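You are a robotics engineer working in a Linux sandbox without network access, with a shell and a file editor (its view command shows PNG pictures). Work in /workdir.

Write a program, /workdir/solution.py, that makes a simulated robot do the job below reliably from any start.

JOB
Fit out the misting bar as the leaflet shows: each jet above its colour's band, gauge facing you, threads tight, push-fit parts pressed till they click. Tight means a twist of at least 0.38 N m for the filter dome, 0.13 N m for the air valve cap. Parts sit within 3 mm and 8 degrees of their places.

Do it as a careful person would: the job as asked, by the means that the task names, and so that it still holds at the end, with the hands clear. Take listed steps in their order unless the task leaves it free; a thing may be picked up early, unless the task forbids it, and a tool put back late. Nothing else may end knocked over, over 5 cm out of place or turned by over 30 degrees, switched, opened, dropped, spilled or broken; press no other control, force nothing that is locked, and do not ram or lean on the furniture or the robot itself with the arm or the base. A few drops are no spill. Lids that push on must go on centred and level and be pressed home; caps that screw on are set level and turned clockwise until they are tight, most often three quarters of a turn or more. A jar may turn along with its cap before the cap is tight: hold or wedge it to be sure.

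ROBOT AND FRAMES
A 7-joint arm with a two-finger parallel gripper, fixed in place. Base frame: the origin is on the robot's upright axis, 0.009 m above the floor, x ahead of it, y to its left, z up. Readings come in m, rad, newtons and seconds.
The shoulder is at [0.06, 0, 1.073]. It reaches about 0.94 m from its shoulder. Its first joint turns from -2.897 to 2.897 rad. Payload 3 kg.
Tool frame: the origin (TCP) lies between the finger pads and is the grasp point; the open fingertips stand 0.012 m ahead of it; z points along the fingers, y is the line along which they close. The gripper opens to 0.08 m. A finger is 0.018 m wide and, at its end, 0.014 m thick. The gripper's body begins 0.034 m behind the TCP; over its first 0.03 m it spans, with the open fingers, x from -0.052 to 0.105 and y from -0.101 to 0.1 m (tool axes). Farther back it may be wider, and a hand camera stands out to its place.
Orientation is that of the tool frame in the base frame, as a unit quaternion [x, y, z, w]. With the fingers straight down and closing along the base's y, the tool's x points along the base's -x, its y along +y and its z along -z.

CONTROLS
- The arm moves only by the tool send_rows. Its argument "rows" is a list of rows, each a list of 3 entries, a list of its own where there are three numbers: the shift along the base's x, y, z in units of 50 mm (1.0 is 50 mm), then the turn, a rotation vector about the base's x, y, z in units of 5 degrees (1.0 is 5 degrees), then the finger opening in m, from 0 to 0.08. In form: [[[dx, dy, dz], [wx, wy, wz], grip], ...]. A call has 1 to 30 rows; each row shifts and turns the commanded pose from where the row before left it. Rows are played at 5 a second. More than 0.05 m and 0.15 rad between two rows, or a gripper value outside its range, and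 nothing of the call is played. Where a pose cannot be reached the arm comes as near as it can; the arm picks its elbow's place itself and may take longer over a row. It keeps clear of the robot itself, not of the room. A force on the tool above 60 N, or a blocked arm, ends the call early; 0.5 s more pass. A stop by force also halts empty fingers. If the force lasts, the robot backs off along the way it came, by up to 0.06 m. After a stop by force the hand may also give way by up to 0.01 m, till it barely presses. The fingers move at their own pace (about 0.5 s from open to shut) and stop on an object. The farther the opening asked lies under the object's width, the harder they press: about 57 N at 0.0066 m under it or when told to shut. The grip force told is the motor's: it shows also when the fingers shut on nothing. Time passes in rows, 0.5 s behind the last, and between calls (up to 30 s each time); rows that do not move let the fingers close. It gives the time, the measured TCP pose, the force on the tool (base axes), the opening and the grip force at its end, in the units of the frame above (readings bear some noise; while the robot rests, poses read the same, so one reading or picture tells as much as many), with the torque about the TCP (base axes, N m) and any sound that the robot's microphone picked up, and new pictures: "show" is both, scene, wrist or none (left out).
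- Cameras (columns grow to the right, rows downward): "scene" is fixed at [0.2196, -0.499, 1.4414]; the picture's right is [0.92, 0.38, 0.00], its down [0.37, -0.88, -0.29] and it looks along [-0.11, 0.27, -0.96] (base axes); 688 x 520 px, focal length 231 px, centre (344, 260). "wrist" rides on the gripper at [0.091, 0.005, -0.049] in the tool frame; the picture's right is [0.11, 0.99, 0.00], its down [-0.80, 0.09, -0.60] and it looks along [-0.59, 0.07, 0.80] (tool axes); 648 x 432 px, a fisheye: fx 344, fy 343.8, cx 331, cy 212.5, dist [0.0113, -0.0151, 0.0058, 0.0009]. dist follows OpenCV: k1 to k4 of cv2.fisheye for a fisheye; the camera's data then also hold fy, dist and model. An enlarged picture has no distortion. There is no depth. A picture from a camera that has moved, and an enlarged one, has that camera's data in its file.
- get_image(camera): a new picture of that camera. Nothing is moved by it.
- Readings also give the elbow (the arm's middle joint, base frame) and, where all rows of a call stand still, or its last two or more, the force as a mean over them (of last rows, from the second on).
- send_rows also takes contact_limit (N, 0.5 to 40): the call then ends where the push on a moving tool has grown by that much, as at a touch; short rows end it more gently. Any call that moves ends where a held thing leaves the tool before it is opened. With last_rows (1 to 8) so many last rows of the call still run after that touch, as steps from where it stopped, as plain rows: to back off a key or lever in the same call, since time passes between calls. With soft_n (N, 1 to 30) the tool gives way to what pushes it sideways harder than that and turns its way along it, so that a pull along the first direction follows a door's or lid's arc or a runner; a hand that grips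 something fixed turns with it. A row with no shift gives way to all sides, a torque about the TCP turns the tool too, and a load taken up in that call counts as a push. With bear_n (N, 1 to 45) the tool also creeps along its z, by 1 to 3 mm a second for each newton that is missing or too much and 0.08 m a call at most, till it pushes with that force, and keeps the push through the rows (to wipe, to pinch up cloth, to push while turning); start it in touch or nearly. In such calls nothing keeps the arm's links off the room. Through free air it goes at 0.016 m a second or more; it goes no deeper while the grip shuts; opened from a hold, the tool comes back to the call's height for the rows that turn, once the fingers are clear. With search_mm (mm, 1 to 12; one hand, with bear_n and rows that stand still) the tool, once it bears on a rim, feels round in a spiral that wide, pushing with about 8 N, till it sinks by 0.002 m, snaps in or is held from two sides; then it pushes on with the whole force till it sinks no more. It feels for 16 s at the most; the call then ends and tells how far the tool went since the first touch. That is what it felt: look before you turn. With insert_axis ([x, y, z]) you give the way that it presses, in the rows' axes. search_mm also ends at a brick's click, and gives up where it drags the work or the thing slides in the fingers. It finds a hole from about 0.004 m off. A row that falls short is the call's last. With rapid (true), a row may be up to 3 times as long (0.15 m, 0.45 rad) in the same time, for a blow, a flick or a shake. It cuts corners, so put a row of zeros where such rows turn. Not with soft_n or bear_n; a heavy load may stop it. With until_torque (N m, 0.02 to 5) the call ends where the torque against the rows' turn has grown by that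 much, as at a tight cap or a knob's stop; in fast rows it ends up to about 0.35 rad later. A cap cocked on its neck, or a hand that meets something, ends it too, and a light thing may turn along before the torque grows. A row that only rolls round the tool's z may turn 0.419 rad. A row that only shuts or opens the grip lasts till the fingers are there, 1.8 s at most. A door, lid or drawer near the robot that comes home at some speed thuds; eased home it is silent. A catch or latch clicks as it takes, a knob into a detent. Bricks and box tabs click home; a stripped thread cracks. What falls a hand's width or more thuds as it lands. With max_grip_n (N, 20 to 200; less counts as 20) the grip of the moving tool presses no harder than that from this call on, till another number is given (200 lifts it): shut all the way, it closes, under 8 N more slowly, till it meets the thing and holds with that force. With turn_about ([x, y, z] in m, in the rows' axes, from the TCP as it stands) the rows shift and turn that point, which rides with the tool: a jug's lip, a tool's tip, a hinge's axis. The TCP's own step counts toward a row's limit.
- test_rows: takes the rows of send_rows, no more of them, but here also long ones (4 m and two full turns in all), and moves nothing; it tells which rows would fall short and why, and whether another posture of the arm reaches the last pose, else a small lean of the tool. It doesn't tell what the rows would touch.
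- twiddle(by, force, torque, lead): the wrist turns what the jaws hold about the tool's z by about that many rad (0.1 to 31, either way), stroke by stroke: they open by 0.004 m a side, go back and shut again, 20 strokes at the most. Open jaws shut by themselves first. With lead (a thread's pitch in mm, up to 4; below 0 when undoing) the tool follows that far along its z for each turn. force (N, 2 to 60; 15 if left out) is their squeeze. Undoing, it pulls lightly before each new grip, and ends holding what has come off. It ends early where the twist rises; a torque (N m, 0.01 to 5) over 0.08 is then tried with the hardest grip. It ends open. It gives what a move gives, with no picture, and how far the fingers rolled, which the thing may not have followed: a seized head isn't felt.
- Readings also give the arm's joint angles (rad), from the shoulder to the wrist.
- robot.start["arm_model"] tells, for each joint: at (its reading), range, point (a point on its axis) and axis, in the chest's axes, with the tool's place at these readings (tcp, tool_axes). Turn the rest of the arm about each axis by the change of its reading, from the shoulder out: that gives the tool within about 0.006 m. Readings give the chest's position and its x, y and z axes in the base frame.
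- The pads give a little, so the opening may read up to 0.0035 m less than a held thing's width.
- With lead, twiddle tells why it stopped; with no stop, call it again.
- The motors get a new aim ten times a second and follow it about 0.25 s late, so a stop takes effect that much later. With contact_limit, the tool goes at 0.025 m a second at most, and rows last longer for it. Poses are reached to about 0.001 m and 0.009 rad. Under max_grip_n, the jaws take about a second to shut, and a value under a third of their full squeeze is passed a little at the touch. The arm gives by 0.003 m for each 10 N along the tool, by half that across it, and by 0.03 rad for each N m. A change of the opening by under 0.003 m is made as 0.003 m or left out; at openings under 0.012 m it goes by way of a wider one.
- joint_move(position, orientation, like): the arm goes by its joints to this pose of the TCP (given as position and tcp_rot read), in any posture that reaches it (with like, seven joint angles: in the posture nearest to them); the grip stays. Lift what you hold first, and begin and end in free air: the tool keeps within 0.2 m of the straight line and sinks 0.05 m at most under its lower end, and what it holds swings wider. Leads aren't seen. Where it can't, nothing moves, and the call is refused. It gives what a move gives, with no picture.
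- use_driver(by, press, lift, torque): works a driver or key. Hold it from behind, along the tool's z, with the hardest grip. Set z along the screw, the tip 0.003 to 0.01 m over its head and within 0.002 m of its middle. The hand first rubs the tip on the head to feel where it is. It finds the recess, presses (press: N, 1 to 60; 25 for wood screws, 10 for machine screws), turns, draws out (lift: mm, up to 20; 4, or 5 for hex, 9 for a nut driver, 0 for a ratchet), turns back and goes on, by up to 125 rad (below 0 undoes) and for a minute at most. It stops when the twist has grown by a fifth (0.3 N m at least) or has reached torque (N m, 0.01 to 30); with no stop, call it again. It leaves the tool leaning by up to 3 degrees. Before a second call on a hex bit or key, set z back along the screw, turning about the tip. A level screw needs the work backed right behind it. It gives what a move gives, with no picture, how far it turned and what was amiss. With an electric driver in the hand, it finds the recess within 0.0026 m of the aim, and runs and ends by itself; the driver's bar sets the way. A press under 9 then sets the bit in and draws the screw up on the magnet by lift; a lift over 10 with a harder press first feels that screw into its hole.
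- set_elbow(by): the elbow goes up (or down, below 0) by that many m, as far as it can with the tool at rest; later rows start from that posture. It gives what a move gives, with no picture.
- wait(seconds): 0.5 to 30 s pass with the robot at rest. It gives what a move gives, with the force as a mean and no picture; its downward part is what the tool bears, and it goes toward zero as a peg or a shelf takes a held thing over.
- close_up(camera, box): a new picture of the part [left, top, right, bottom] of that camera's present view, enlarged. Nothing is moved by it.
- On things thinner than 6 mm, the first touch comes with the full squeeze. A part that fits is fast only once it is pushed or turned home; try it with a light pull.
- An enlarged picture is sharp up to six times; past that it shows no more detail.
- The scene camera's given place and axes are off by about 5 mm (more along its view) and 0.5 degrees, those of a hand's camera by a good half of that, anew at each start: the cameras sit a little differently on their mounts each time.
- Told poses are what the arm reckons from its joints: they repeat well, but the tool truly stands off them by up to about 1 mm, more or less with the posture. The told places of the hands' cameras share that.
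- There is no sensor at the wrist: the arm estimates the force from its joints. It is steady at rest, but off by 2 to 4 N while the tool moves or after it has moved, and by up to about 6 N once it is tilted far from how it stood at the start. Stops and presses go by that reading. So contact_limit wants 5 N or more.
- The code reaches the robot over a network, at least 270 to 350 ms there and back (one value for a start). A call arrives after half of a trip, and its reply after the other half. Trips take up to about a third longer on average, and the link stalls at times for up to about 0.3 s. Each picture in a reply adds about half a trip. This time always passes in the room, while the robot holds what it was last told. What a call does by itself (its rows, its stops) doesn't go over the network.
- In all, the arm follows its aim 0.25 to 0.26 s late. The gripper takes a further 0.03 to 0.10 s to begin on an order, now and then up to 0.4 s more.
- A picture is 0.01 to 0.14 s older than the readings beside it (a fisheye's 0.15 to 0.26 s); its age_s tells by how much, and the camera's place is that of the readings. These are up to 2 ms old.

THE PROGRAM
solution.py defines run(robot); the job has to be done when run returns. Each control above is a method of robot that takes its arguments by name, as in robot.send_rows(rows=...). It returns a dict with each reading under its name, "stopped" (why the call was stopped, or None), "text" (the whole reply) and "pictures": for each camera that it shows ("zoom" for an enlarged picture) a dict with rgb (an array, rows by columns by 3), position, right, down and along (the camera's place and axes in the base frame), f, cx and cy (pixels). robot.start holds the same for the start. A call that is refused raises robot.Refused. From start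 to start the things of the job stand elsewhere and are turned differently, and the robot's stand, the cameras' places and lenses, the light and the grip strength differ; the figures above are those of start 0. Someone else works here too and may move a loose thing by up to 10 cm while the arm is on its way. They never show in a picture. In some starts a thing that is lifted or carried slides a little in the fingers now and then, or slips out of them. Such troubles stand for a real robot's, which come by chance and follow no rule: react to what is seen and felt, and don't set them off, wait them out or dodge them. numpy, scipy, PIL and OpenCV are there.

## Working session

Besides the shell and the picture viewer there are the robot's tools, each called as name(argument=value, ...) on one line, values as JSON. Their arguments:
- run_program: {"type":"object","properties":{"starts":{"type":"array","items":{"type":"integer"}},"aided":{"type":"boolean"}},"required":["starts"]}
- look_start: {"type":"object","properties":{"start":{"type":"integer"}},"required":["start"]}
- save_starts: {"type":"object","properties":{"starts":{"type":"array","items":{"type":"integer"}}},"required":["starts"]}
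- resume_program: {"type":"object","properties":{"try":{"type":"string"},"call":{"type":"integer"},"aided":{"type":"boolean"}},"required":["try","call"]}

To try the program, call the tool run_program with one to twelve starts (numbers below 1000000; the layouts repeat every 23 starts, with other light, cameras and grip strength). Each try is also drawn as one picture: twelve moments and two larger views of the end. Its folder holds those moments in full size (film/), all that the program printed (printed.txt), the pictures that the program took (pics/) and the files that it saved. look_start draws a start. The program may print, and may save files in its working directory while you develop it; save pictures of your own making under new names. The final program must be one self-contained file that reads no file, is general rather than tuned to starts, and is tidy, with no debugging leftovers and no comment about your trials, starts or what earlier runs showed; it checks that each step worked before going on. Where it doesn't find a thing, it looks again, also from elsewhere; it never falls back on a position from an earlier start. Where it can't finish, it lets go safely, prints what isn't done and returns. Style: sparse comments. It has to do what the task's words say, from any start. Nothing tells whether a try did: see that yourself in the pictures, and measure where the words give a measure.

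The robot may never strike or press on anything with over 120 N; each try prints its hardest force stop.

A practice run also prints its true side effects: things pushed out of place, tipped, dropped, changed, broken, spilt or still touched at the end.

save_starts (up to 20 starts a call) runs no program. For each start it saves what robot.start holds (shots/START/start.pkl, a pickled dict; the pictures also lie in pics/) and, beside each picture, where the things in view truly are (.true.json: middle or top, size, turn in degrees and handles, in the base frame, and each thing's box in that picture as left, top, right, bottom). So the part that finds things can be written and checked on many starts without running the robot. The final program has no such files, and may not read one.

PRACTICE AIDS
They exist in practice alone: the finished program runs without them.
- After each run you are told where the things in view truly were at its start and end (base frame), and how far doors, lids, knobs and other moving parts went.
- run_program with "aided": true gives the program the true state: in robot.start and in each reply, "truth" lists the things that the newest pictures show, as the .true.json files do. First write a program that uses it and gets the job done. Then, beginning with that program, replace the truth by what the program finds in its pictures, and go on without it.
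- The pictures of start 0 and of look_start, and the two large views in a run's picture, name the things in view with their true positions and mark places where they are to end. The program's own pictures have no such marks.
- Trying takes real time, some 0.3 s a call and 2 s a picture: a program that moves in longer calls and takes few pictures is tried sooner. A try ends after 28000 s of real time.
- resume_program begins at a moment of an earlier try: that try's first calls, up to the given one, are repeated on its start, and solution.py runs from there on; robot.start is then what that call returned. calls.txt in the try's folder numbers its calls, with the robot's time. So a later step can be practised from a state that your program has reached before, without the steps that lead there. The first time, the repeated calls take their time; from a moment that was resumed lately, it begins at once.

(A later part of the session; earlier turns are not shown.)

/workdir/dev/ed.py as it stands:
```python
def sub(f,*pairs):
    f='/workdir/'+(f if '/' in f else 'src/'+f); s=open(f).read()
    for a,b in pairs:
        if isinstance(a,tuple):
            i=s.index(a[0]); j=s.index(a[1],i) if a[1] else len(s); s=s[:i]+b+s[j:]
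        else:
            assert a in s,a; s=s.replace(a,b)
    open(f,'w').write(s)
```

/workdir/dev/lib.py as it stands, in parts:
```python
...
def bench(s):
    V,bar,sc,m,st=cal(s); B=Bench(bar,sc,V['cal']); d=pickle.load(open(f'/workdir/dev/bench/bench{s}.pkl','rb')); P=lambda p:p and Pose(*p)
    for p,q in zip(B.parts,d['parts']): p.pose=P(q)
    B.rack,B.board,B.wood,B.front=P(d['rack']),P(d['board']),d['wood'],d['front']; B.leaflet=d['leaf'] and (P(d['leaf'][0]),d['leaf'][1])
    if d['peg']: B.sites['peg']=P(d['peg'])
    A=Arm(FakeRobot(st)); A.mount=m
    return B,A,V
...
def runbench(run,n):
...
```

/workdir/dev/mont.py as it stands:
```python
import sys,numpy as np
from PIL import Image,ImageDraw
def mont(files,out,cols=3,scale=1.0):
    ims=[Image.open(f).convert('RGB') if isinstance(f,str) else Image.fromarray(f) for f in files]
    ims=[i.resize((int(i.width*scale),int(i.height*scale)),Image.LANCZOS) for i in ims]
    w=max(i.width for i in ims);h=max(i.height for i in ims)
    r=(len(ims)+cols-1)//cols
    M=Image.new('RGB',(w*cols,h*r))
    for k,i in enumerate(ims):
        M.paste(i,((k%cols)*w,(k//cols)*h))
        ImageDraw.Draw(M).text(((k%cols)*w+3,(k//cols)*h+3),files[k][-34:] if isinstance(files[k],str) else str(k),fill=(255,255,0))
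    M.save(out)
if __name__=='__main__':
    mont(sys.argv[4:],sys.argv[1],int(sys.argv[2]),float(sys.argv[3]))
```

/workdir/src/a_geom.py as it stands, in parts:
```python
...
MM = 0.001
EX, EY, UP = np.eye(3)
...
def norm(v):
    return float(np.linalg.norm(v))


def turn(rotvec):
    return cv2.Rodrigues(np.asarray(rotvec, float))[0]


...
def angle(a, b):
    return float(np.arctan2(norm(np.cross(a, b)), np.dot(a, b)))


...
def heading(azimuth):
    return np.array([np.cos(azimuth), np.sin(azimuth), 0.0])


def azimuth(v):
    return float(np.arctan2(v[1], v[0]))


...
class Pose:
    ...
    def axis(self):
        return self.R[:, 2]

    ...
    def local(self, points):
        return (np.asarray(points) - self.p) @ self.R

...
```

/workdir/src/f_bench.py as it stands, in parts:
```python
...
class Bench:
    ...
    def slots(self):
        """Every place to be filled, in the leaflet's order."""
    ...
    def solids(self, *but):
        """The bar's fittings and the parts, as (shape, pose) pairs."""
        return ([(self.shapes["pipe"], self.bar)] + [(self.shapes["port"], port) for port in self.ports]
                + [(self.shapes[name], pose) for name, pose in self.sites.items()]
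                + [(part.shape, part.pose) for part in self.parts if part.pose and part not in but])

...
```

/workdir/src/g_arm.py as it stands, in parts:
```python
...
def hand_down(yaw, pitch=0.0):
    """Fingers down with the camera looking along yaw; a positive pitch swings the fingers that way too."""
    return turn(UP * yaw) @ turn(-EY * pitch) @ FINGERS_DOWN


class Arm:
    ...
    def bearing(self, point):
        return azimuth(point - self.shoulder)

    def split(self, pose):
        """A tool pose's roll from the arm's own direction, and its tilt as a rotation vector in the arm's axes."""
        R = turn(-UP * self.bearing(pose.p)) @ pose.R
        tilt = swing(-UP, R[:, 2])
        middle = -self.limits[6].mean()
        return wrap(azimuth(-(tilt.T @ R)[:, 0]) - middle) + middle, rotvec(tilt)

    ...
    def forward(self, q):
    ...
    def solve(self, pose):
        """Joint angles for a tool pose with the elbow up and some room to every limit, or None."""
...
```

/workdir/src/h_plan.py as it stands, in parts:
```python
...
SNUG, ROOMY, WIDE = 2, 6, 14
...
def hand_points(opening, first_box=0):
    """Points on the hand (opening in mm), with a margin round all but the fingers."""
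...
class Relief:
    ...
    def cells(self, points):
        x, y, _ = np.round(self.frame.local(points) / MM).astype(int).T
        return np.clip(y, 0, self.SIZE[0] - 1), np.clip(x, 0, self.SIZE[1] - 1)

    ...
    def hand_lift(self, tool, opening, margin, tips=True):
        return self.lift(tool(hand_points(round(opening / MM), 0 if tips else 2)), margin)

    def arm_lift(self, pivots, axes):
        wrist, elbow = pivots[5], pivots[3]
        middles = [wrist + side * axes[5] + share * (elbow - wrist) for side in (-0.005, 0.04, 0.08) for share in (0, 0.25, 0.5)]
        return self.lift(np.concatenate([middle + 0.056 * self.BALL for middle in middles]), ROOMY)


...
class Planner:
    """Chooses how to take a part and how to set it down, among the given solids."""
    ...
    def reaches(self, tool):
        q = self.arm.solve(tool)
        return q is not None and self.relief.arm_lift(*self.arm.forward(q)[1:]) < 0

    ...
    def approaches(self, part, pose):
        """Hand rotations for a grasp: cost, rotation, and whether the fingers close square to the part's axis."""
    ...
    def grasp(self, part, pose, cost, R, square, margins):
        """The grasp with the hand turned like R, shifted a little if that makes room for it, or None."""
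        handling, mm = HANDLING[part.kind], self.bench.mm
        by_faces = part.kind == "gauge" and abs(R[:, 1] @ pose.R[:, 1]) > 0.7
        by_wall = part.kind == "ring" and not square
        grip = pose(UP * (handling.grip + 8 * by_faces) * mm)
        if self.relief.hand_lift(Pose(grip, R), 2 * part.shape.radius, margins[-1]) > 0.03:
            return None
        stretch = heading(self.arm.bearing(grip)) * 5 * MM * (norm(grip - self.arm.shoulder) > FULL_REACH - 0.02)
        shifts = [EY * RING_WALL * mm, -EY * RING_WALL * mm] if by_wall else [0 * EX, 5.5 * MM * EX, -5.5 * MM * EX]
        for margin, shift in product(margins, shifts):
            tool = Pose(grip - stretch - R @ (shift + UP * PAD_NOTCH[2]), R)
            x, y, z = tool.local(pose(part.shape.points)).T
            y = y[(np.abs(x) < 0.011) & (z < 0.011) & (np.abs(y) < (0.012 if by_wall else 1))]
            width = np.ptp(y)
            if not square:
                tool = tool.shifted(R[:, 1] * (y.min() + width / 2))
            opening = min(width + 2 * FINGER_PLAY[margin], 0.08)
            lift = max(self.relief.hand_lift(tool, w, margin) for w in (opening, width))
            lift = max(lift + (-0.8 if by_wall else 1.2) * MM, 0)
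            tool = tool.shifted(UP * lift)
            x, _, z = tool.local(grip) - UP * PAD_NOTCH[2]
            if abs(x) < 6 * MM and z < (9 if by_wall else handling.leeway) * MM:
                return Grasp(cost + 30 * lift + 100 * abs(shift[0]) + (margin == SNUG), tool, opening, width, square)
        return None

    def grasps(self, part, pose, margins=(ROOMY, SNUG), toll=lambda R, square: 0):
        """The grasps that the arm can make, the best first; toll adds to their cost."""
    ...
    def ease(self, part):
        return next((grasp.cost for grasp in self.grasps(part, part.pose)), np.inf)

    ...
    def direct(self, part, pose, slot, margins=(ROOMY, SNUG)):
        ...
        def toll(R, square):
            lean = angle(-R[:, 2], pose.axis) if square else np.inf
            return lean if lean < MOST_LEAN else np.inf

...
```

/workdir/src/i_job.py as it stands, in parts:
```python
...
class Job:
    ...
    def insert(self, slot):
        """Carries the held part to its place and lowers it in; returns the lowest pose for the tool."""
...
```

```bash
cd /workdir && cat dev/dbg.py dev/lib.py dev/build.py dev/lg.sh dev/ln.sh; cat /tmp/a.py; cat dev/x4.py
```

```text
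# ---- dev layer
import pickle, time, traceback
np.set_printoptions(precision=2,suppress=True,linewidth=200)
LOG=open('log.txt','w'); NP=[0]; J=[None]; VIEW=[None]
def L(*a): print(*a,file=LOG,flush=True)
def dumpv(v):
    d=dict(v.__dict__); d['cache']={}
    for k in('told','cam','tool'): d[k]=None if d[k] is None else (d[k].p,d[k].R)
    d['rgb']=None
    return d
def loc(p): return (J[0].bench.bar.local(p)*1e3).round(1) if J[0] and J[0].bench else p
def pos(po): return None if po is None else '%s tilt %.1f az %.0f'%(loc(po.p),np.degrees(angle(po.axis,UP)),np.degrees(azimuth(po.axis@J[0].bench.bar.R)))
def draw(view,items,name):
    im=np.clip(255*(view.rgb/255.)**0.7,0,255).astype(np.uint8).copy()
    for sh,po in items:
        if po is None: continue
        m=Match(view,sh,po,0.001)
        if m.count:
            for (u,v),s in zip(m.uv,m.support()): cv2.circle(im,(int(u*16),int(v*16)),24,(0,255,0) if s>.5 else (255,0,255),-1,cv2.LINE_AA,4)
    cv2.imwrite('d%03d_%s.jpg'%(NP[0],name.replace(' ','_')),im[...,::-1])
class Spy:
    def __init__(s,r): s.r=r; s.start=r.start; s.Refused=r.Refused
    def __getattr__(s,n):
        def f(**k):
            r=getattr(s.r,n)(**k); NP[0]+=1
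            if 'position' in r and n not in('close_up','get_image'):
                R=J[0].bench.bar.R if J[0] and J[0].bench else np.eye(3)
                L('  #%d'%NP[0],n[:4],len(k.get('rows',())),{a:b for a,b in k.items() if a!='rows'} or '','t%.0f'%r['time'],loc(r['position']),'F',(np.array(r['ft_force'])@R).round(0),'w%.1f g%.1f'%(r['gripper_width']*1e3,r['grip_force']),('TOUCH' if 'as was asked' in (r['stopped'] or '') else (r['stopped'] or '').split(';')[0]),r.get('heard',''),r.get('fingers rolled',''))
            return r
        return f
def wrapm(cls,name,post=None,pre=None):
    old=getattr(cls,name)
    def new(s,*a,**k):
        c=pre(s,*a,**k) if pre else None
        try: r=old(s,*a,**k)
        except Setback as e:
            if not getattr(e,'told',0): L('SETBACK',name,e); e.told=1
            if post and name in('sight','check_hold'): post(s,c,None,*a,**k)
            raise
        if post: post(s,c,r,*a,**k)
        return r
    setattr(cls,name,new)
def keepview(s,c,r,*a): VIEW[0]=r; pickle.dump(dumpv(r),open('v%03d.pkl'%NP[0],'wb'))
wrapm(Arm,'close_up',keepview)
def p_sight(s,c,r,part,slot=None):
    pose=slot.seat if slot else c
    sc,po=s.bench.score; L(' %s#%d'%('seat' if slot else 'sight',NP[0]),part.name,'%.2f'%sc,pos(po),'moved',None if po is None else loc(po.p)-loc(pose.p)); draw(VIEW[0],[(part.shape,po)],'see_'+part.name)
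wrapm(Job,'sight',p_sight,lambda s,part,*a:part.pose)
def p_dial(s,c,r,*a): L(' dial',np.array(s.__dict__.pop('marks',())))
wrapm(Bench,'find_dial',p_dial)
def p_hold(s,c,r):
    g=UP*HANDLING[s.held.kind].grip*MM; po=s.arm.tool*s.hold
    L(' hold#%d'%NP[0],s.held.name,'%.2f'%s.bench.likeness(VIEW[0],s.held,po,())[0],'d',(s.hold(g)-c(g))*1e3,'rot',np.degrees(rotvec(s.hold.R@c.R.T)),'grip',s.hold(g)*1e3); draw(VIEW[0],[(s.held.shape,po)],'hold_'+s.held.name)
wrapm(Job,'check_hold',p_hold,lambda s:s.hold)
def p_mouth(s,c,r,slot):
    L(' mouth#%d'%NP[0],r@s.bench.bar.R*1e3,'q',s.arm.joints); draw(VIEW[0],[(slot.host[0],slot.host[1].shifted(r))],'mouth_'+slot.name)
wrapm(Job,'sight_mouth',p_mouth)
wrapm(Job,'insert',lambda s,c,r,slot:L(' inserted: tool-home',loc(s.arm.tool.p)-loc(r.p),'lean %.0f'%np.degrees(angle(r.axis,-UP))))
P2=lambda p:p and (p.p,p.R)
def save(s,part,slot):
    B=s.bench; Lf=B.leaflet
    L('== #%d'%NP[0],'slot',s.slots.index(slot),part.name,pos(part.pose))
    pickle.dump(dict(bar=P2(B.bar),sc=B.mm/MM,mount=s.arm.mount,white=B.white,bands=B.bands,parts=[(P2(p.pose),p.fitted,p.hue) for p in B.parts],rack=P2(B.rack),board=P2(B.board),peg=P2(B.sites.get('peg')),leaf=Lf and (P2(Lf[0]),Lf[1]),wood=B.wood,front=B.front,slot=s.slots.index(slot)),open('s%03d.pkl'%NP[0],'wb'))
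wrapm(Job,'advance',None,save)
def p_fill(s,c,r,slot):
    L('FILLED' if r else 'FAILED',slot.name)
    if not r: print('FAILED',slot.name)
wrapm(Job,'fill',p_fill)
wrapm(Job,'__init__',None,lambda s,r:J.__setitem__(0,s))
def restore(d):
    P=lambda p:p and Pose(*p)
    ca,rb=Bench.__dict__['colour_at'],Bench.read_bands; Bench.colour_at=staticmethod(lambda s:d['white']); Bench.read_bands=lambda s,v:d['bands']
    B=Bench(P(d['bar']),d['sc'],[]); Bench.colour_at,Bench.read_bands=ca,rb
    for p,(q,f,h) in zip(B.parts,d['parts']): p.pose,p.fitted,p.hue=P(q),f,h
    B.rack,B.board,B.wood,B.front=P(d['rack']),P(d['board']),d['wood'],d['front']; B.leaflet=d['leaf'] and (P(d['leaf'][0]),d['leaf'][1])
    if d['peg']: B.sites['peg']=P(d['peg'])
    return B
_run=run; STATE=None; ONLY=None
def run(robot):
    robot=Spy(robot)
    try:
        if STATE is None and ONLY is None: return _run(robot)
        job=Job(robot)
        if STATE is None: job.find_bar(); job.survey(); first=0
        else:
            d=pickle.loads(STATE); job.bench=restore(d); job.arm.mount=d['mount']; job.slots=job.bench.slots(); first=d['slot']
        for i in ONLY or range(first,18): job.fill(job.slots[i])
    except Exception: traceback.print_exc(file=LOG); LOG.flush(); print(traceback.format_exc()[-600:])
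import pickle,sys,glob,json,time
exec(''.join(open(f).read() for f in sorted(glob.glob('/workdir/src/*.py'))))
from mont import mont
np.set_printoptions(precision=4,suppress=True,linewidth=200)
def draw(view,items,crop=None,others=()):
    im=np.clip(255*(view.rgb/255.)**0.8,0,255).astype(np.uint8).copy(); U=[]
    for sh,po in items:
        m=Match(view,sh,po,0.001,others)
        if not m.count: continue
        for (u,v),s in zip(m.uv,m.support()): cv2.circle(im,(int(u*16),int(v*16)),16,(0,255,0) if s>.5 else (255,0,255),-1,cv2.LINE_AA,4)
        U.append(m.uv)
    if crop and U:
        U=np.concatenate(U); c=(U.min(0)+U.max(0))/2; h=(U.max(0)-U.min(0)).max()/2*1.4+3
        im=cv2.warpAffine(im,np.array([[1,0,h-c[0]],[0,1,h-c[1]]])*crop/2/h,(crop,crop),flags=cv2.INTER_AREA)
    elif crop: im=cv2.resize(im,(crop,crop))
    return im
def truth(s):
    th={}
    for k in range(s%23,32,23):
      for c in ('scene','wrist'):
        for t in json.load(open(f'/workdir/shots/{k}/pics/000_{c}.true.json'))['things']:
            if not any(n==t['name'] and (norm(np.array(c)-t['centre'])<.01 or 'mist' not in n) for n,c in th): th[(t['name'],tuple(t['centre']))]=t
    return list(th.values())
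def undump(d):
    v=View.__new__(View); v.__dict__.update(d); v.cache={}
    for k in('told','cam','tool'): setattr(v,k,None if d[k] is None else Pose(*d[k]))
    return v
def survey(s):
    f=sorted(glob.glob(f'/workdir/runs/*_start{s}/survey.pkl'))[-1]
    D,b,st=pickle.load(open(f,'rb')); V={}
    for n,d in D: V.setdefault(n,[]).append(undump(d))
    return V,Pose(*b),st
def cal(s):
    V,_,st=survey(s); p,R,sc,mount=pickle.load(open('/workdir/dev/cal.pkl','rb'))[s]
    for vs in V.values():
        for v in vs: v.remount(mount)
    return V,Pose(p,R),sc,mount,st
class FakeRobot:
    def __init__(s,st): s.start=st
    def get_image(s,camera): return s.start
def bench(s):
    V,bar,sc,m,st=cal(s); B=Bench(bar,sc,V['cal']); d=pickle.load(open(f'/workdir/dev/bench/bench{s}.pkl','rb')); P=lambda p:p and Pose(*p)
    for p,q in zip(B.parts,d['parts']): p.pose=P(q)
    B.rack,B.board,B.wood,B.front=P(d['rack']),P(d['board']),d['wood'],d['front']; B.leaflet=d['leaf'] and (P(d['leaf'][0]),d['leaf'][1])
    if d['peg']: B.sites['peg']=P(d['peg'])
    A=Arm(FakeRobot(st)); A.mount=m
    return B,A,V
def runview(run,n):
    v=undump(pickle.load(open(f'/workdir/runs/{run}/v{n:03d}.pkl','rb')))
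    vs=sorted(int(f.split('/v')[-1][:-4]) for f in glob.glob(f'/workdir/runs/{run}/v*.pkl')); ps=sorted(glob.glob(f'/workdir/runs/{run}/pics/*_zoom.png'),key=lambda f:int(f.split('/')[-1].split('_')[0]))
    v.rgb=cv2.imread(ps[vs.index(n)])[...,::-1].copy(); return v
RESUMED={}
def runbench(run,n):
    d=pickle.load(open(f'/workdir/runs/{run}/s{n:03d}.pkl','rb')); P=lambda p:p and Pose(*p)
    ca,rb=Bench.__dict__['colour_at'],Bench.read_bands; Bench.colour_at=staticmethod(lambda s:d['white']); Bench.read_bands=lambda s,v:d['bands']
    B=Bench(P(d['bar']),d['sc'],[]); Bench.colour_at,Bench.read_bands=ca,rb
    for p,(q,f,h) in zip(B.parts,d['parts']): p.pose,p.fitted,p.hue=P(q),f,h
    B.rack,B.board,B.wood,B.front=P(d['rack']),P(d['board']),d['wood'],d['front']; B.leaflet=d['leaf'] and (P(d['leaf'][0]),d['leaf'][1])
    if d['peg']: B.sites['peg']=P(d['peg'])
    A=Arm(FakeRobot(survey(int(run.split('start')[1])%23)[2])); A.mount=d['mount']
    return B,A
import sys,glob
# build.py [state.pkl|-] [slots...]
s=''.join(open(f).read() for f in sorted(glob.glob('/workdir/src/*.py')))+open('/workdir/dev/dbg.py').read()
a=sys.argv[1:]
if a and a[0]!='-': s+='STATE=%r\n'%open(a[0],'rb').read()
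if a[1:]: s+='ONLY=%r\n'%[int(x) for x in a[1:]]
open('/workdir/solution.py','w').write(s); compile(s,'s','exec')
# lg.sh run : short event log
grep -E "^==|SETBACK|FAILED|left the|thud|Error" /workdir/runs/$1/log.txt | sed -E 's/ \{[^}]*\}//; s/ +/ /g; s/SETBACK/SB/; s/the //g' | cut -c1-${2:-110}
# ln.sh run from to : log lines between calls
awk -v a=$2 -v b=$3 'match($0,/#[0-9]+/){n=substr($0,RSTART+1,RLENGTH-1)+0} n>=a&&n<=b' /workdir/runs/$1/log.txt | sed -E "s/ send [0-9]+//; s/'//g; s/contact_limit: /c/; s/max_grip_n: /g/; s/ t[0-9]+ / /; s/\. / /g; s/\.\]/]/g; s/ +/ /g; s/SETBACK/SB/; s/the //g" | cut -c1-150
import sys,re; sys.path.insert(0,'/workdir/dev')
from lib import *
def show(A,g): return g and 'cost %.2f roll %.0f tilt %s sq %s w %.1f'%(g.cost,np.degrees(A.split(g.tool)[0]),np.degrees(A.split(g.tool)[1]).round(),g.square,g.width*1e3)
B,A=runbench('023_start8',399); p=[p for p in B.parts if p.name=='red jet'][0]; P=Planner(A,B,B.solids(p))
for g in islice(P.grasps(p,p.pose),4): print(show(A,g))
B,A=runbench('023_start12',250); p=B.parts[5]; P=Planner(A,B,B.solids(p)); S=B.slots()[5]
g=P.direct(p,p.pose,S); st=P.seating(S,g.tool.inv()*p.pose,g.width); print(show(A,g),np.degrees(angle(st.R[:,1],S.seat.R[:,1])),np.degrees(angle(p.pose.R[:,1],S.seat.R[:,1])))
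B,A=runbench('023_start0',75); p=B.parts[1]; P=Planner(A,B,B.solids(p)); S=B.slots()[1]
for po in (p.pose,Pose([.679,-.024,.7312]),Pose([.679,-.024,.7300]),Pose([.679,-.024,.7312],turn(EX*.02))):
    g=P.direct(p,po,S); print(show(A,g),g and (g.tool.p[2]-B.level))
B,A=runbench('023_start0',539); p=[p for p in B.parts if not p.fitted][0]; P=Planner(A,B,B.solids(p)); print(B.bar.local(p.pose(p.shape.middle)),norm((p.pose.p-A.shoulder)[:2]),P.ease(p),P.drag(p))

def run(robot):
    robot=Spy(robot); job=Job(robot)
    d=pickle.loads(STATE); job.bench=B=restore(d); job.arm.mount=d['mount']; job.slots=B.slots(); arm=job.arm
    part=B.parts[1]; out=[]; D=52.8*B.mm; part.pose=Pose([.679,-.024,.7312]); print(B.level)
    def say(t,pic=True):
        print(t,'z %.1f F %.0f w %.1f g %.1f'%((arm.tool.p[2]-B.level)*1e3,arm.force[2],(arm.width)*1e3,arm.reply['grip_force']),'STOP' if arm.reply['stopped'] else '',end='; ')
        if pic: draw(arm.close_up(arm.tool(UP*.012),.06),[],t)
    try:
        for sq,to in ((1.5,4.5),(3,None),(5,1.5),(0,0),(0,0)):
            job.sight(part); R=hand_down(arm.bearing(part.pose.p)); tool=Pose([*part.pose.p[:2],B.level+.011],R); arm.opening=D+.01
            if not sq: tool=tool.shifted(R[:,1]*23.6*B.mm); arm.opening=.016
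            arm.go(tool.shifted(UP*.012)); arm.move(tool,stride=.002); say('at',0)
            arm.grip(D-sq*MM if sq else 0,20); say('sq%d'%sq,0)
            for _ in range(2): arm.move(tool.shifted(UP*.012),stride=.003)
            say('up%d'%sq)
            arm.move(*[tool.shifted(UP*z) for z in (.03,.012,.03,.012)]); say('shaken%d'%sq)
            if to: arm.grip(D-to*MM,20); say('to%d'%to)
            arm.move(tool.shifted(UP*.004),stride=.003); job.let_go(); print()
    except Exception: print(traceback.format_exc()[-300:])
```

```bash
cd /workdir && cat > /tmp/b.py <<'E'
import sys,re; sys.path.insert(0,'/workdir/dev')
from lib import *
B,A=runbench('023_start8',399); p=[p for p in B.parts if p.name=='red jet'][0]; P=Planner(A,B,B.solids(p))
print(B.bar.local(p.pose(p.shape.middle)), p.pose.axis@B.bar.R, np.degrees(A.bearing(p.pose.p)-azimuth(B.bar.R[:,0])), B.leaflet and (B.bar.local(B.leaflet[0].p), np.degrees(azimuth(B.leaflet[0].R[:,0]@B.bar.R)), B.leaflet[1]))
n=0
for cost,R,sq in P.approaches(p,p.pose):
    g=P.grasp(p,p.pose,cost,R,sq,(ROOMY,SNUG))
    roll,tilt=A.split(Pose(p.pose.p,R))
    if tilt[1]<-0.65 and abs(tilt[0])<0.3:
        t=g.tool if g else Pose(p.pose(UP*.0165)-R[:,2]*.0032-heading(A.bearing(p.pose.p))*.005,R)
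        wrist, shoulder = A.rest_tool.local(A.pivots[5]), t.local(A.shoulder)
        links = np.linalg.norm(np.diff(A.pivots[[1, 3, 5]], axis=0), axis=1)
        print(np.degrees(roll).round(),np.degrees(tilt).round(),sq,bool(g),'margin %.1f'%((links.sum()-np.hypot(norm(shoulder[:2]) - norm(wrist[:2]), shoulder[2] - wrist[2]))*1e3), 'lift %.1f'%(P.relief.hand_lift(t,.03,SNUG)*1e3))
B,A=runbench('023_start0',75); p=B.parts[1]; P=Planner(A,B,B.solids(p)); S=B.slots()[1]
po=Pose([.679,-.024,.7312]); print(B.level)
for g in islice(P.grasps(p,po),3): print(g.cost,g.square,g.width,g.tool.p[2]-B.level)
E
python /tmp/b.py
```

```text
[0.2874 0.1443 0.0085] [ 0.935  -0.3546  0.0067] 78.66105864991312 (array([-0.2445,  0.2249,  0.    ]), np.float64(-13.000000000000004), np.float64(0.432))
-28.0 [-13. -44.   0.] False False margin 16.7 lift 59.7
-9.0 [ -7. -44.   0.] False False margin 17.2 lift 118.7
-6.0 [-14. -43.   0.] False False margin 16.4 lift 123.5
-13.0 [ -1. -46.   0.] False False margin 17.6 lift 107.0
6.0 [  4. -45.   0.] False False margin 17.3 lift 125.0
9.0 [ -2. -46.   0.] False False margin 17.6 lift 124.7
2.0 [ 11. -44.   0.] False False margin 16.7 lift 126.9
21.0 [ 16. -42.   0.] False False margin 14.8 lift 126.2
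24.0 [ 10. -45.   0.] False False margin 17.0 lift 126.8
152.0 [-10. -39.   0.] False False margin 14.5 lift 46.3
152.0 [-13. -44.   0.] False False margin 16.7 lift 59.7
171.0 [ -7. -39.   0.] False False margin 14.8 lift 77.4
167.0 [  0. -41.   0.] False False margin 15.7 lift 74.2
174.0 [-14. -38.   0.] False False margin 13.1 lift 73.2
171.0 [ -7. -44.   0.] False False margin 17.2 lift 90.7
167.0 [ -1. -46.   0.] False False margin 17.6 lift 87.4
174.0 [-14. -43.   0.] False False margin 16.4 lift 95.1
186.0 [  4. -40.   0.] False False margin 15.0 lift 93.5
182.0 [ 11. -39.   0.] False False margin 13.6 lift 77.3
189.0 [ -3. -41.   0.] False False margin 15.7 lift 95.6
186.0 [  4. -45.   0.] False False margin 17.3 lift 106.6
182.0 [ 11. -44.   0.] False False margin 16.7 lift 96.6
189.0 [ -2. -46.   0.] False False margin 17.6 lift 115.9
201.0 [ 14. -37.   0.] False False margin 11.3 lift 60.7
204.0 [  7. -40.   0.] False False margin 14.8 lift 100.0
201.0 [ 16. -42.   0.] False False margin 14.8 lift 72.6
204.0 [ 10. -45.   0.] False False margin 17.0 lift 94.8
0.7306878164175399
-0.27925888536468535 False 0.005893391933269619 0.011199999999999988
-0.27172534375859625 False 0.005969987417242925 0.011199999999999988
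-0.24784295882878749 False 0.005947311524767171 0.011199999999999988
```

```bash
cd /workdir && cat > /tmp/b.py <<'E'
import sys,re; sys.path.insert(0,'/workdir/dev')
from lib import *
import os
ss=sorted(glob.glob('runs/023_start8/s*.pkl')); print([s[-7:-4] for s in ss])
for n in (int(ss[0][-7:-4]),399):
  B,A=runbench('023_start8',n); p=[p for p in B.parts if p.name=='red jet'][0]; P=Planner(A,B,B.solids(p))
  rows=[]
  for cost,R,sq in P.approaches(p,p.pose):
    g=P.grasp(p,p.pose,cost,R,sq,(ROOMY,SNUG))
    roll,tilt=A.split(Pose(p.pose.p,R))
    if g:
        t=g.tool
        wrist, shoulder = A.rest_tool.local(A.pivots[5]), t.local(A.shoulder)
        links = np.linalg.norm(np.diff(A.pivots[[1, 3, 5]], axis=0), axis=1)
        q=A.solve(t)
        rows.append(((links.sum()-np.hypot(norm(shoulder[:2]) - norm(wrist[:2]), shoulder[2] - wrist[2]))*1e3,np.degrees(roll).round(),np.degrees(tilt).round(),sq,q is not None and P.relief.arm_lift(*A.forward(q)[1:])))
  for r in sorted(rows,key=lambda r:-r[0])[:7]: print(r)
  print()
E
python /tmp/b.py; sh dev/lg.sh 023_start8 | grep -n -i "red\|SB" | head -20
```

```text
['033', '044', '056', '070', '085', '102', '121', '138', '163', '182', '198', '206', '221', '230', '246', '265', '280', '300', '315', '330', '347', '357', '373', '383', '399', '401', '403', '405', '407', '409', '411', '427', '443', '458', '476', '493', '510', '527', '544']
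(np.float64(2.782528523244565), np.float64(186.0), array([  3., -31.,   0.]), False, False)
(np.float64(-5.654301802922368), np.float64(186.0), array([  2., -24.,   0.]), False, False)
(np.float64(-14.537097763535956), np.float64(201.0), array([  8., -22.,   0.]), False, False)
(np.float64(-17.568284974701754), np.float64(52.0), array([ 13., -22.,   0.]), False, False)
(np.float64(-27.656417927182986), np.float64(201.0), array([  6., -15.,   0.]), False, False)
(np.float64(-27.917232297942295), np.float64(52.0), array([  7., -17.,   0.]), False, False)
(np.float64(-27.917232297942405), np.float64(-128.0), array([  7., -17.,   0.]), False, False)

(np.float64(-17.568284974701754), np.float64(52.0), array([ 13., -22.,   0.]), False, False)
(np.float64(-27.917232297942295), np.float64(52.0), array([  7., -17.,   0.]), False, False)
(np.float64(-32.44877629171627), np.float64(201.0), array([  6., -15.,   0.]), False, False)
(np.float64(-33.58162780618545), np.float64(51.0), array([ 19., -15.,   0.]), False, False)
(np.float64(-35.49976418420475), np.float64(67.0), array([ 11., -14.,   0.]), False, False)
(np.float64(-35.49976418420498), np.float64(-113.0), array([ 11., -14.,   0.]), False, False)
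(np.float64(-38.73980282040635), np.float64(36.0), array([  9., -13.,   0.]), False, False)

3:SB insert arm did not get through (stopped in row 6: held thing left tool; commanded pose is now measured one)
4:SB check_hold float is not seen in fingers
8:SB check_hold ring is not seen in fingers
9:SB check_hold ring is not seen in fingers
11:SB check_hold ring is not seen in fingers
12:SB check_hold ring is not seen in fingers
14:SB check_hold ring is not seen in fingers
15:SB check_hold ring is not seen in fingers
17:SB check_hold ring is not seen in fingers
18:SB check_hold ring is not seen in fingers
36:== #399 slot 13 red jet [271.9 150.1 8.4] tilt 89.6 az -21
37:SB advance there is no room to grip red jet
38:== #401 slot 13 red jet [271.9 150.1 8.4] tilt 89.6 az -21
39:SB advance there is no room to grip red jet
40:== #403 slot 13 red jet [271.9 150.1 8.4] tilt 89.6 az -21
41:SB advance there is no room to grip red jet
42:== #405 slot 13 red jet [271.9 150.1 8.4] tilt 89.6 az -21
43:SB advance there is no room to grip red jet
44:== #407 slot 13 red jet [271.9 150.1 8.4] tilt 89.6 az -21
45:SB advance there is no room to grip red jet
```

```bash
cd /workdir && ls runs/023_start8 | grep -v "^[dsv][0-9]"; ls runs/023_start8/film | head -20
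```

```text
calls.txt
film
film.png
log.txt
pics
printed.txt
solution.py
00_0s.png
01_37s.png
02_94s.png
03_138s.png
04_193s.png
05_273s.png
06_340s.png
07_530s.png
08_806s.png
09_996s.png
10_1168s.png
11_1331s.png
```

```bash
cd /workdir && cat > /tmp/b.py <<'E'
import sys,re; sys.path.insert(0,'/workdir/dev')
from lib import *
B,A=runbench('023_start8',33); p=[p for p in B.parts if p.name=='red jet'][0]; P=Planner(A,B,B.solids(p))
print(B.mm, A.shoulder, B.level, p.pose(p.shape.middle))
wrist = A.rest_tool.local(A.pivots[5]); links = np.linalg.norm(np.diff(A.pivots[[1, 3, 5]], axis=0), axis=1); print(wrist,links, A.limits)
g=p.pose(UP*.0165)
for roll in (0,180,60,-60,120,-120,90,-90):
  for side in (-25,-12,0,12,25):
    out=[]
    for lean in (28,32,36,40):
        R=turn(UP*A.bearing(g))@turn(np.radians([side,-lean,0]))@hand_down(np.radians(roll))
        t=Pose(g-R[:,2]*.0032-heading(A.bearing(g))*.005,R); sh=t.local(A.shoulder)
        pts=t(hand_points(26)); l=P.relief.maps[SNUG][P.relief.cells(pts)]+B.level-pts[:,2]
        out.append('%5.1f/%4.0f%s'%((links.sum()-np.hypot(norm(sh[:2]) - norm(wrist[:2]), sh[2] - wrist[2]))*1e3,l.max()*1e3,(hand_points(26)[l.argmax()]*1e3).astype(int)))
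    if roll in(0,180): print(roll,side,*out)
for s in range(23):
    B,A,V=bench(s); d=sorted([(norm((q.pose(q.shape.middle)-A.shoulder)[:2]),q.name) for q in B.parts if q.pose])[::-1]
    print(s,[(round(a,3),b) for a,b in d if a>.82],end='; ')
E
python /tmp/b.py
```

```text
0.0010687154190190706 [0.06  0.    1.073] 0.7462579478847366 [0.7341 0.5629 0.7548]
[ 0.0532 -0.0701 -0.207 ] [0.3266 0.3927] [[-2.8623  2.8623]
 [-1.7279  1.7279]
 [-2.8623  2.8623]
 [ 0.1047  3.0369]
 [-2.8623  2.8623]
 [-0.576   3.1241]
 [-3.6477  2.0769]]
0 -25  -5.9/  82[-22 104 -32]   0.8/  81[111 -23 -52]   6.3/  89[111 -23 -52]  10.6/  97[111 -23 -52]
0 -12  -0.5/  75[111 -15 -52]   5.7/  83[111 -15 -52]  10.7/  92[111 -15 -52]  14.4/ 100[111 -23 -52]
0 0   1.0/  78[111 -23 -52]   7.1/  87[111 -23 -52]  11.9/  95[111 -23 -52]  15.3/ 103[111 -23 -52]
0 12  -0.5/  84[111 -23 -52]   5.7/  92[111 -23 -52]  10.7/  99[111 -23 -52]  14.4/ 104[111 -23 -59]
0 25  -5.9/  88[111 -15 -52]   0.8/  96[111 -15 -52]   6.3/ 103[111 -15 -52]  10.6/ 109[111 -23 -59]
180 -25  -5.9/  82[  22 -104  -32]   0.8/  77[  22 -104  -32]   6.3/  75[  22 -104  -32]  10.6/  72[  22 -104  -32]
180 -12  -0.5/  46[  22 -104  -32]   5.7/  43[  22 -104  -32]  10.7/  39[  22 -104  -32]  14.4/  35[  22 -104  -32]
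180 0   1.0/  16[  22 -104  -32]   7.1/  12[  22 -104  -32]  11.9/   6[  22 -104  -32]  15.3/  13[ -85  -49 -118]
180 12  -0.5/   9[-9 26 12]   5.7/  12[ -71   -7 -116]  10.7/  20[ -71   -7 -116]  14.4/  37[ -71   -7 -105]
180 25  -5.9/  16[ -85  -25 -107]   0.8/  25[ -85  -25 -107]   6.3/  34[ -85  -25 -107]  10.6/  43[ -85  -25 -107]
0 [(0.847, 'green jet'), (0.825, 'spreader')]; 1 []; 2 [(0.856, 'spreader'), (0.823, 'blue jet')]; 3 [(0.834, 'blue jet')]; 4 [(0.866, 'green jet'), (0.864, 'float')]; 5 []; 6 []; 7 []; 8 [(0.878, 'red jet')]; 9 [(0.82, 'dome')]; 10 [(0.844, 'dome')]; 11 []; 12 []; 13 [(0.836, 'spreader')]; 14 []; 15 [(0.823, 'dome')]; 16 []; 17 [(0.868, 'gauge')]; 18 [(0.84, 'cap')]; 19 []; 20 [(0.827, 'cap')]; 21 [(0.861, 'dome')]; 22 [(0.86, 'dome')]; 
```

```bash
cd /workdir/dev && cat > /tmp/e.py <<'E'
import sys; sys.path.insert(0,'/workdir/dev')
from ed import sub
sub('h_plan.py',
("* 5 * MM * (norm(grip","* 6.5 * MM * (norm(grip"),
("lean = angle(-R[:, 2], pose.axis) if square else np.inf","lean = angle(-R[:, 2], pose.axis) if square or part.kind == \"ring\" else np.inf"),
)
E
python /tmp/e.py; cd ..; python /tmp/a.py; cat > /tmp/b.py <<'E'
import sys,re; sys.path.insert(0,'/workdir/dev')
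from lib import *
def show(A,g): return g and 'cost %.2f roll %.0f tilt %s sq %s w %.1f'%(g.cost,np.degrees(A.split(g.tool)[0]),np.degrees(A.split(g.tool)[1]).round(),g.square,g.width*1e3)
rng=np.random.default_rng(0)
for run,n,f in (('023_start0',539,lambda p:not p.fitted),('023_start8',33,lambda p:p.name=='red jet'),('023_start8',399,lambda p:p.name=='red jet')):
  B,A=runbench(run,n); p=[p for p in B.parts if f(p)][0]; P=Planner(A,B,B.solids(p)); t=time.time(); print(P.ease(p),time.time()-t); k=0;t=time.time()
  for i in range(5000):
    R=turn([*rng.uniform(-.75,.75,2),0])@hand_down(rng.uniform(-np.pi,np.pi))
    g=P.grasp(p,p.pose,0,R,False,(ROOMY,SNUG))
    if g and P.reaches(g.tool):
        k+=1
        if k<4: print(show(A,g))
  print(k,time.time()-t)
E
python /tmp/b.py
```

```text
cost 0.05 roll 24 tilt [-0. -0.  0.] sq True w 42.1 45.0 134.5421084862634
cost 1.01 roll 2 tilt [-0.  0.  0.] sq True w 55.7 0.03037533212682464
cost -0.28 roll 8 tilt [0. 0. 0.] sq False w 5.9 0.011199999999999988
cost -0.24 roll 8 tilt [0. 0. 0.] sq False w 5.9 0.011199999999999988
cost -0.24 roll 8 tilt [1. 0. 0.] sq False w 5.9 0.011697641445810647
[-0.1794  0.0357  0.0178] 0.7847242849395604 inf None
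inf 0.48965954780578613
0 1.4627108573913574
2.2096665174799313 0.6343421936035156
cost 1.62 roll 188 tilt [  4. -33.   0.] sq False w 33.5
cost 1.65 roll 186 tilt [  6. -31.   0.] sq False w 33.5
2 3.9302210807800293
inf 0.9520678520202637
0 3.918826103210449
```

```bash
cd /workdir && grep -h -E "^ (seat|sight)#" runs/023_*/log.txt | python -c "
import sys,re,collections,numpy as np
D=collections.defaultdict(list)
for l in sys.stdin:
    m=re.match(r' (\w+)#\d+ (?:\w+ )?([a-z]+) ([\d.]+)',l); D[m[2],m[1]].append(float(m[3]))
for k in sorted(D): v=sorted(D[k]); print(k,len(v),v[:7],'med',np.median(v))
"; grep -h -E "^ hold#" runs/023_*/log.txt | python -c "
import sys,re,collections,numpy as np
D=collections.defaultdict(list)
for l in sys.stdin:
    m=re.match(r' (\w+)#\d+ (?:\w+ )?([a-z]+) ([\d.]+)',l); D[m[2],m[1]].append(float(m[3]))
for k in sorted(D): v=sorted(D[k]); print(k,len(v),v[:7],'med',np.median(v))
"; grep -h "seat#.* ring" runs/023_*/log.txt | cut -c1-120
```

```text
('cap', 'seat') 16 [0.97, 0.98, 0.98, 0.98, 0.99, 0.99, 0.99] med 0.99
('cap', 'sight') 8 [0.98, 0.99, 0.99, 0.99, 0.99, 0.99, 1.0] med 0.99
('cartridge', 'seat') 9 [0.64, 0.86, 0.87, 0.87, 0.87, 0.88, 0.88] med 0.87
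('cartridge', 'sight') 10 [0.88, 0.88, 0.88, 0.88, 0.89, 0.89, 0.9] med 0.89
('dome', 'seat') 17 [0.48, 0.93, 0.93, 0.93, 0.94, 0.94, 0.95] med 0.95
('dome', 'sight') 14 [0.27, 0.68, 0.91, 0.93, 0.94, 0.95, 0.96] med 0.965
('float', 'seat') 8 [0.95, 0.96, 0.97, 0.98, 0.98, 0.98, 0.98] med 0.98
('float', 'sight') 11 [0.0, 1.0, 1.0, 1.0, 1.0, 1.0, 1.0] med 1.0
('gauge', 'seat') 18 [0.92, 0.96, 0.97, 0.97, 0.98, 0.98, 0.99] med 1.03
('gauge', 'sight') 23 [0.91, 0.91, 0.91, 0.92, 0.94, 0.95, 0.96] med 1.08
('jet', 'seat') 34 [0.95, 0.96, 0.96, 0.96, 0.96, 0.96, 0.96] med 0.97
('jet', 'sight') 84 [0.0, 0.03, 0.59, 0.77, 0.78, 0.86, 0.86] med 0.97
('ring', 'seat') 6 [0.48, 0.52, 0.95, 0.97, 0.97, 0.98] med 0.96
('ring', 'sight') 47 [0.48, 0.52, 0.96, 0.96, 0.96, 0.96, 0.96] med 0.97
('riser', 'seat') 32 [0.89, 0.94, 0.94, 0.95, 0.95, 0.95, 0.96] med 0.97
('riser', 'sight') 32 [0.78, 0.82, 0.83, 0.85, 0.87, 0.87, 0.87] med 0.91
('spreader', 'seat') 34 [0.17, 0.74, 0.77, 0.77, 0.77, 0.79, 0.81] med 0.845
('spreader', 'sight') 59 [0.0, 0.0, 0.0, 0.0, 0.0, 0.0, 0.0] med 0.89
('cap', 'hold') 9 [0.95, 0.98, 0.98, 0.99, 0.99, 0.99, 0.99] med 0.99
('cartridge', 'hold') 17 [0.84, 0.85, 0.85, 0.86, 0.86, 0.87, 0.87] med 0.88
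('dome', 'hold') 9 [0.95, 0.96, 0.96, 0.96, 0.96, 0.97, 0.98] med 0.96
('float', 'hold') 9 [0.0, 0.99, 0.99, 1.0, 1.0, 1.0, 1.0] med 1.0
('gauge', 'hold') 23 [1.03, 1.06, 1.09, 1.14, 1.15, 1.15, 1.15] med 1.17
('jet', 'hold') 54 [0.0, 0.96, 0.96, 0.96, 0.97, 0.97, 0.97] med 0.98
('ring', 'hold') 52 [0.0, 0.0, 0.0, 0.0, 0.0, 0.0, 0.0] med 0.0
('riser', 'hold') 36 [0.91, 0.91, 0.91, 0.92, 0.93, 0.93, 0.93] med 0.95
('spreader', 'hold') 51 [0.59, 0.67, 0.7, 0.71, 0.71, 0.73, 0.75] med 0.86
 seat#160 ring 0.97 [-142.6   -0.    61.4] tilt 0.2 az -32 moved [-0.1 -0.   0.2]
 seat#104 ring 0.97 [-129.8   -0.3   56.7] tilt 1.1 az 122 moved [-0.5 -0.3  1.1]
 seat#216 ring 0.48 [-132.    -2.5   61.1] tilt 2.0 az -154 moved [ 0.5 -2.5  4.2]
 seat#84 ring 0.95 [-135.2    0.    59.4] tilt 1.3 az 62 moved [-0.1  0.   1.3]
 seat#78 ring 0.52 [-134.2    1.3   67.4] tilt 2.7 az 47 moved [0.5 1.3 9.5]
 seat#163 ring 0.98 [-144.8   -0.2   62.1] tilt 0.4 az 121 moved [-0.5 -0.2  0.1]
```

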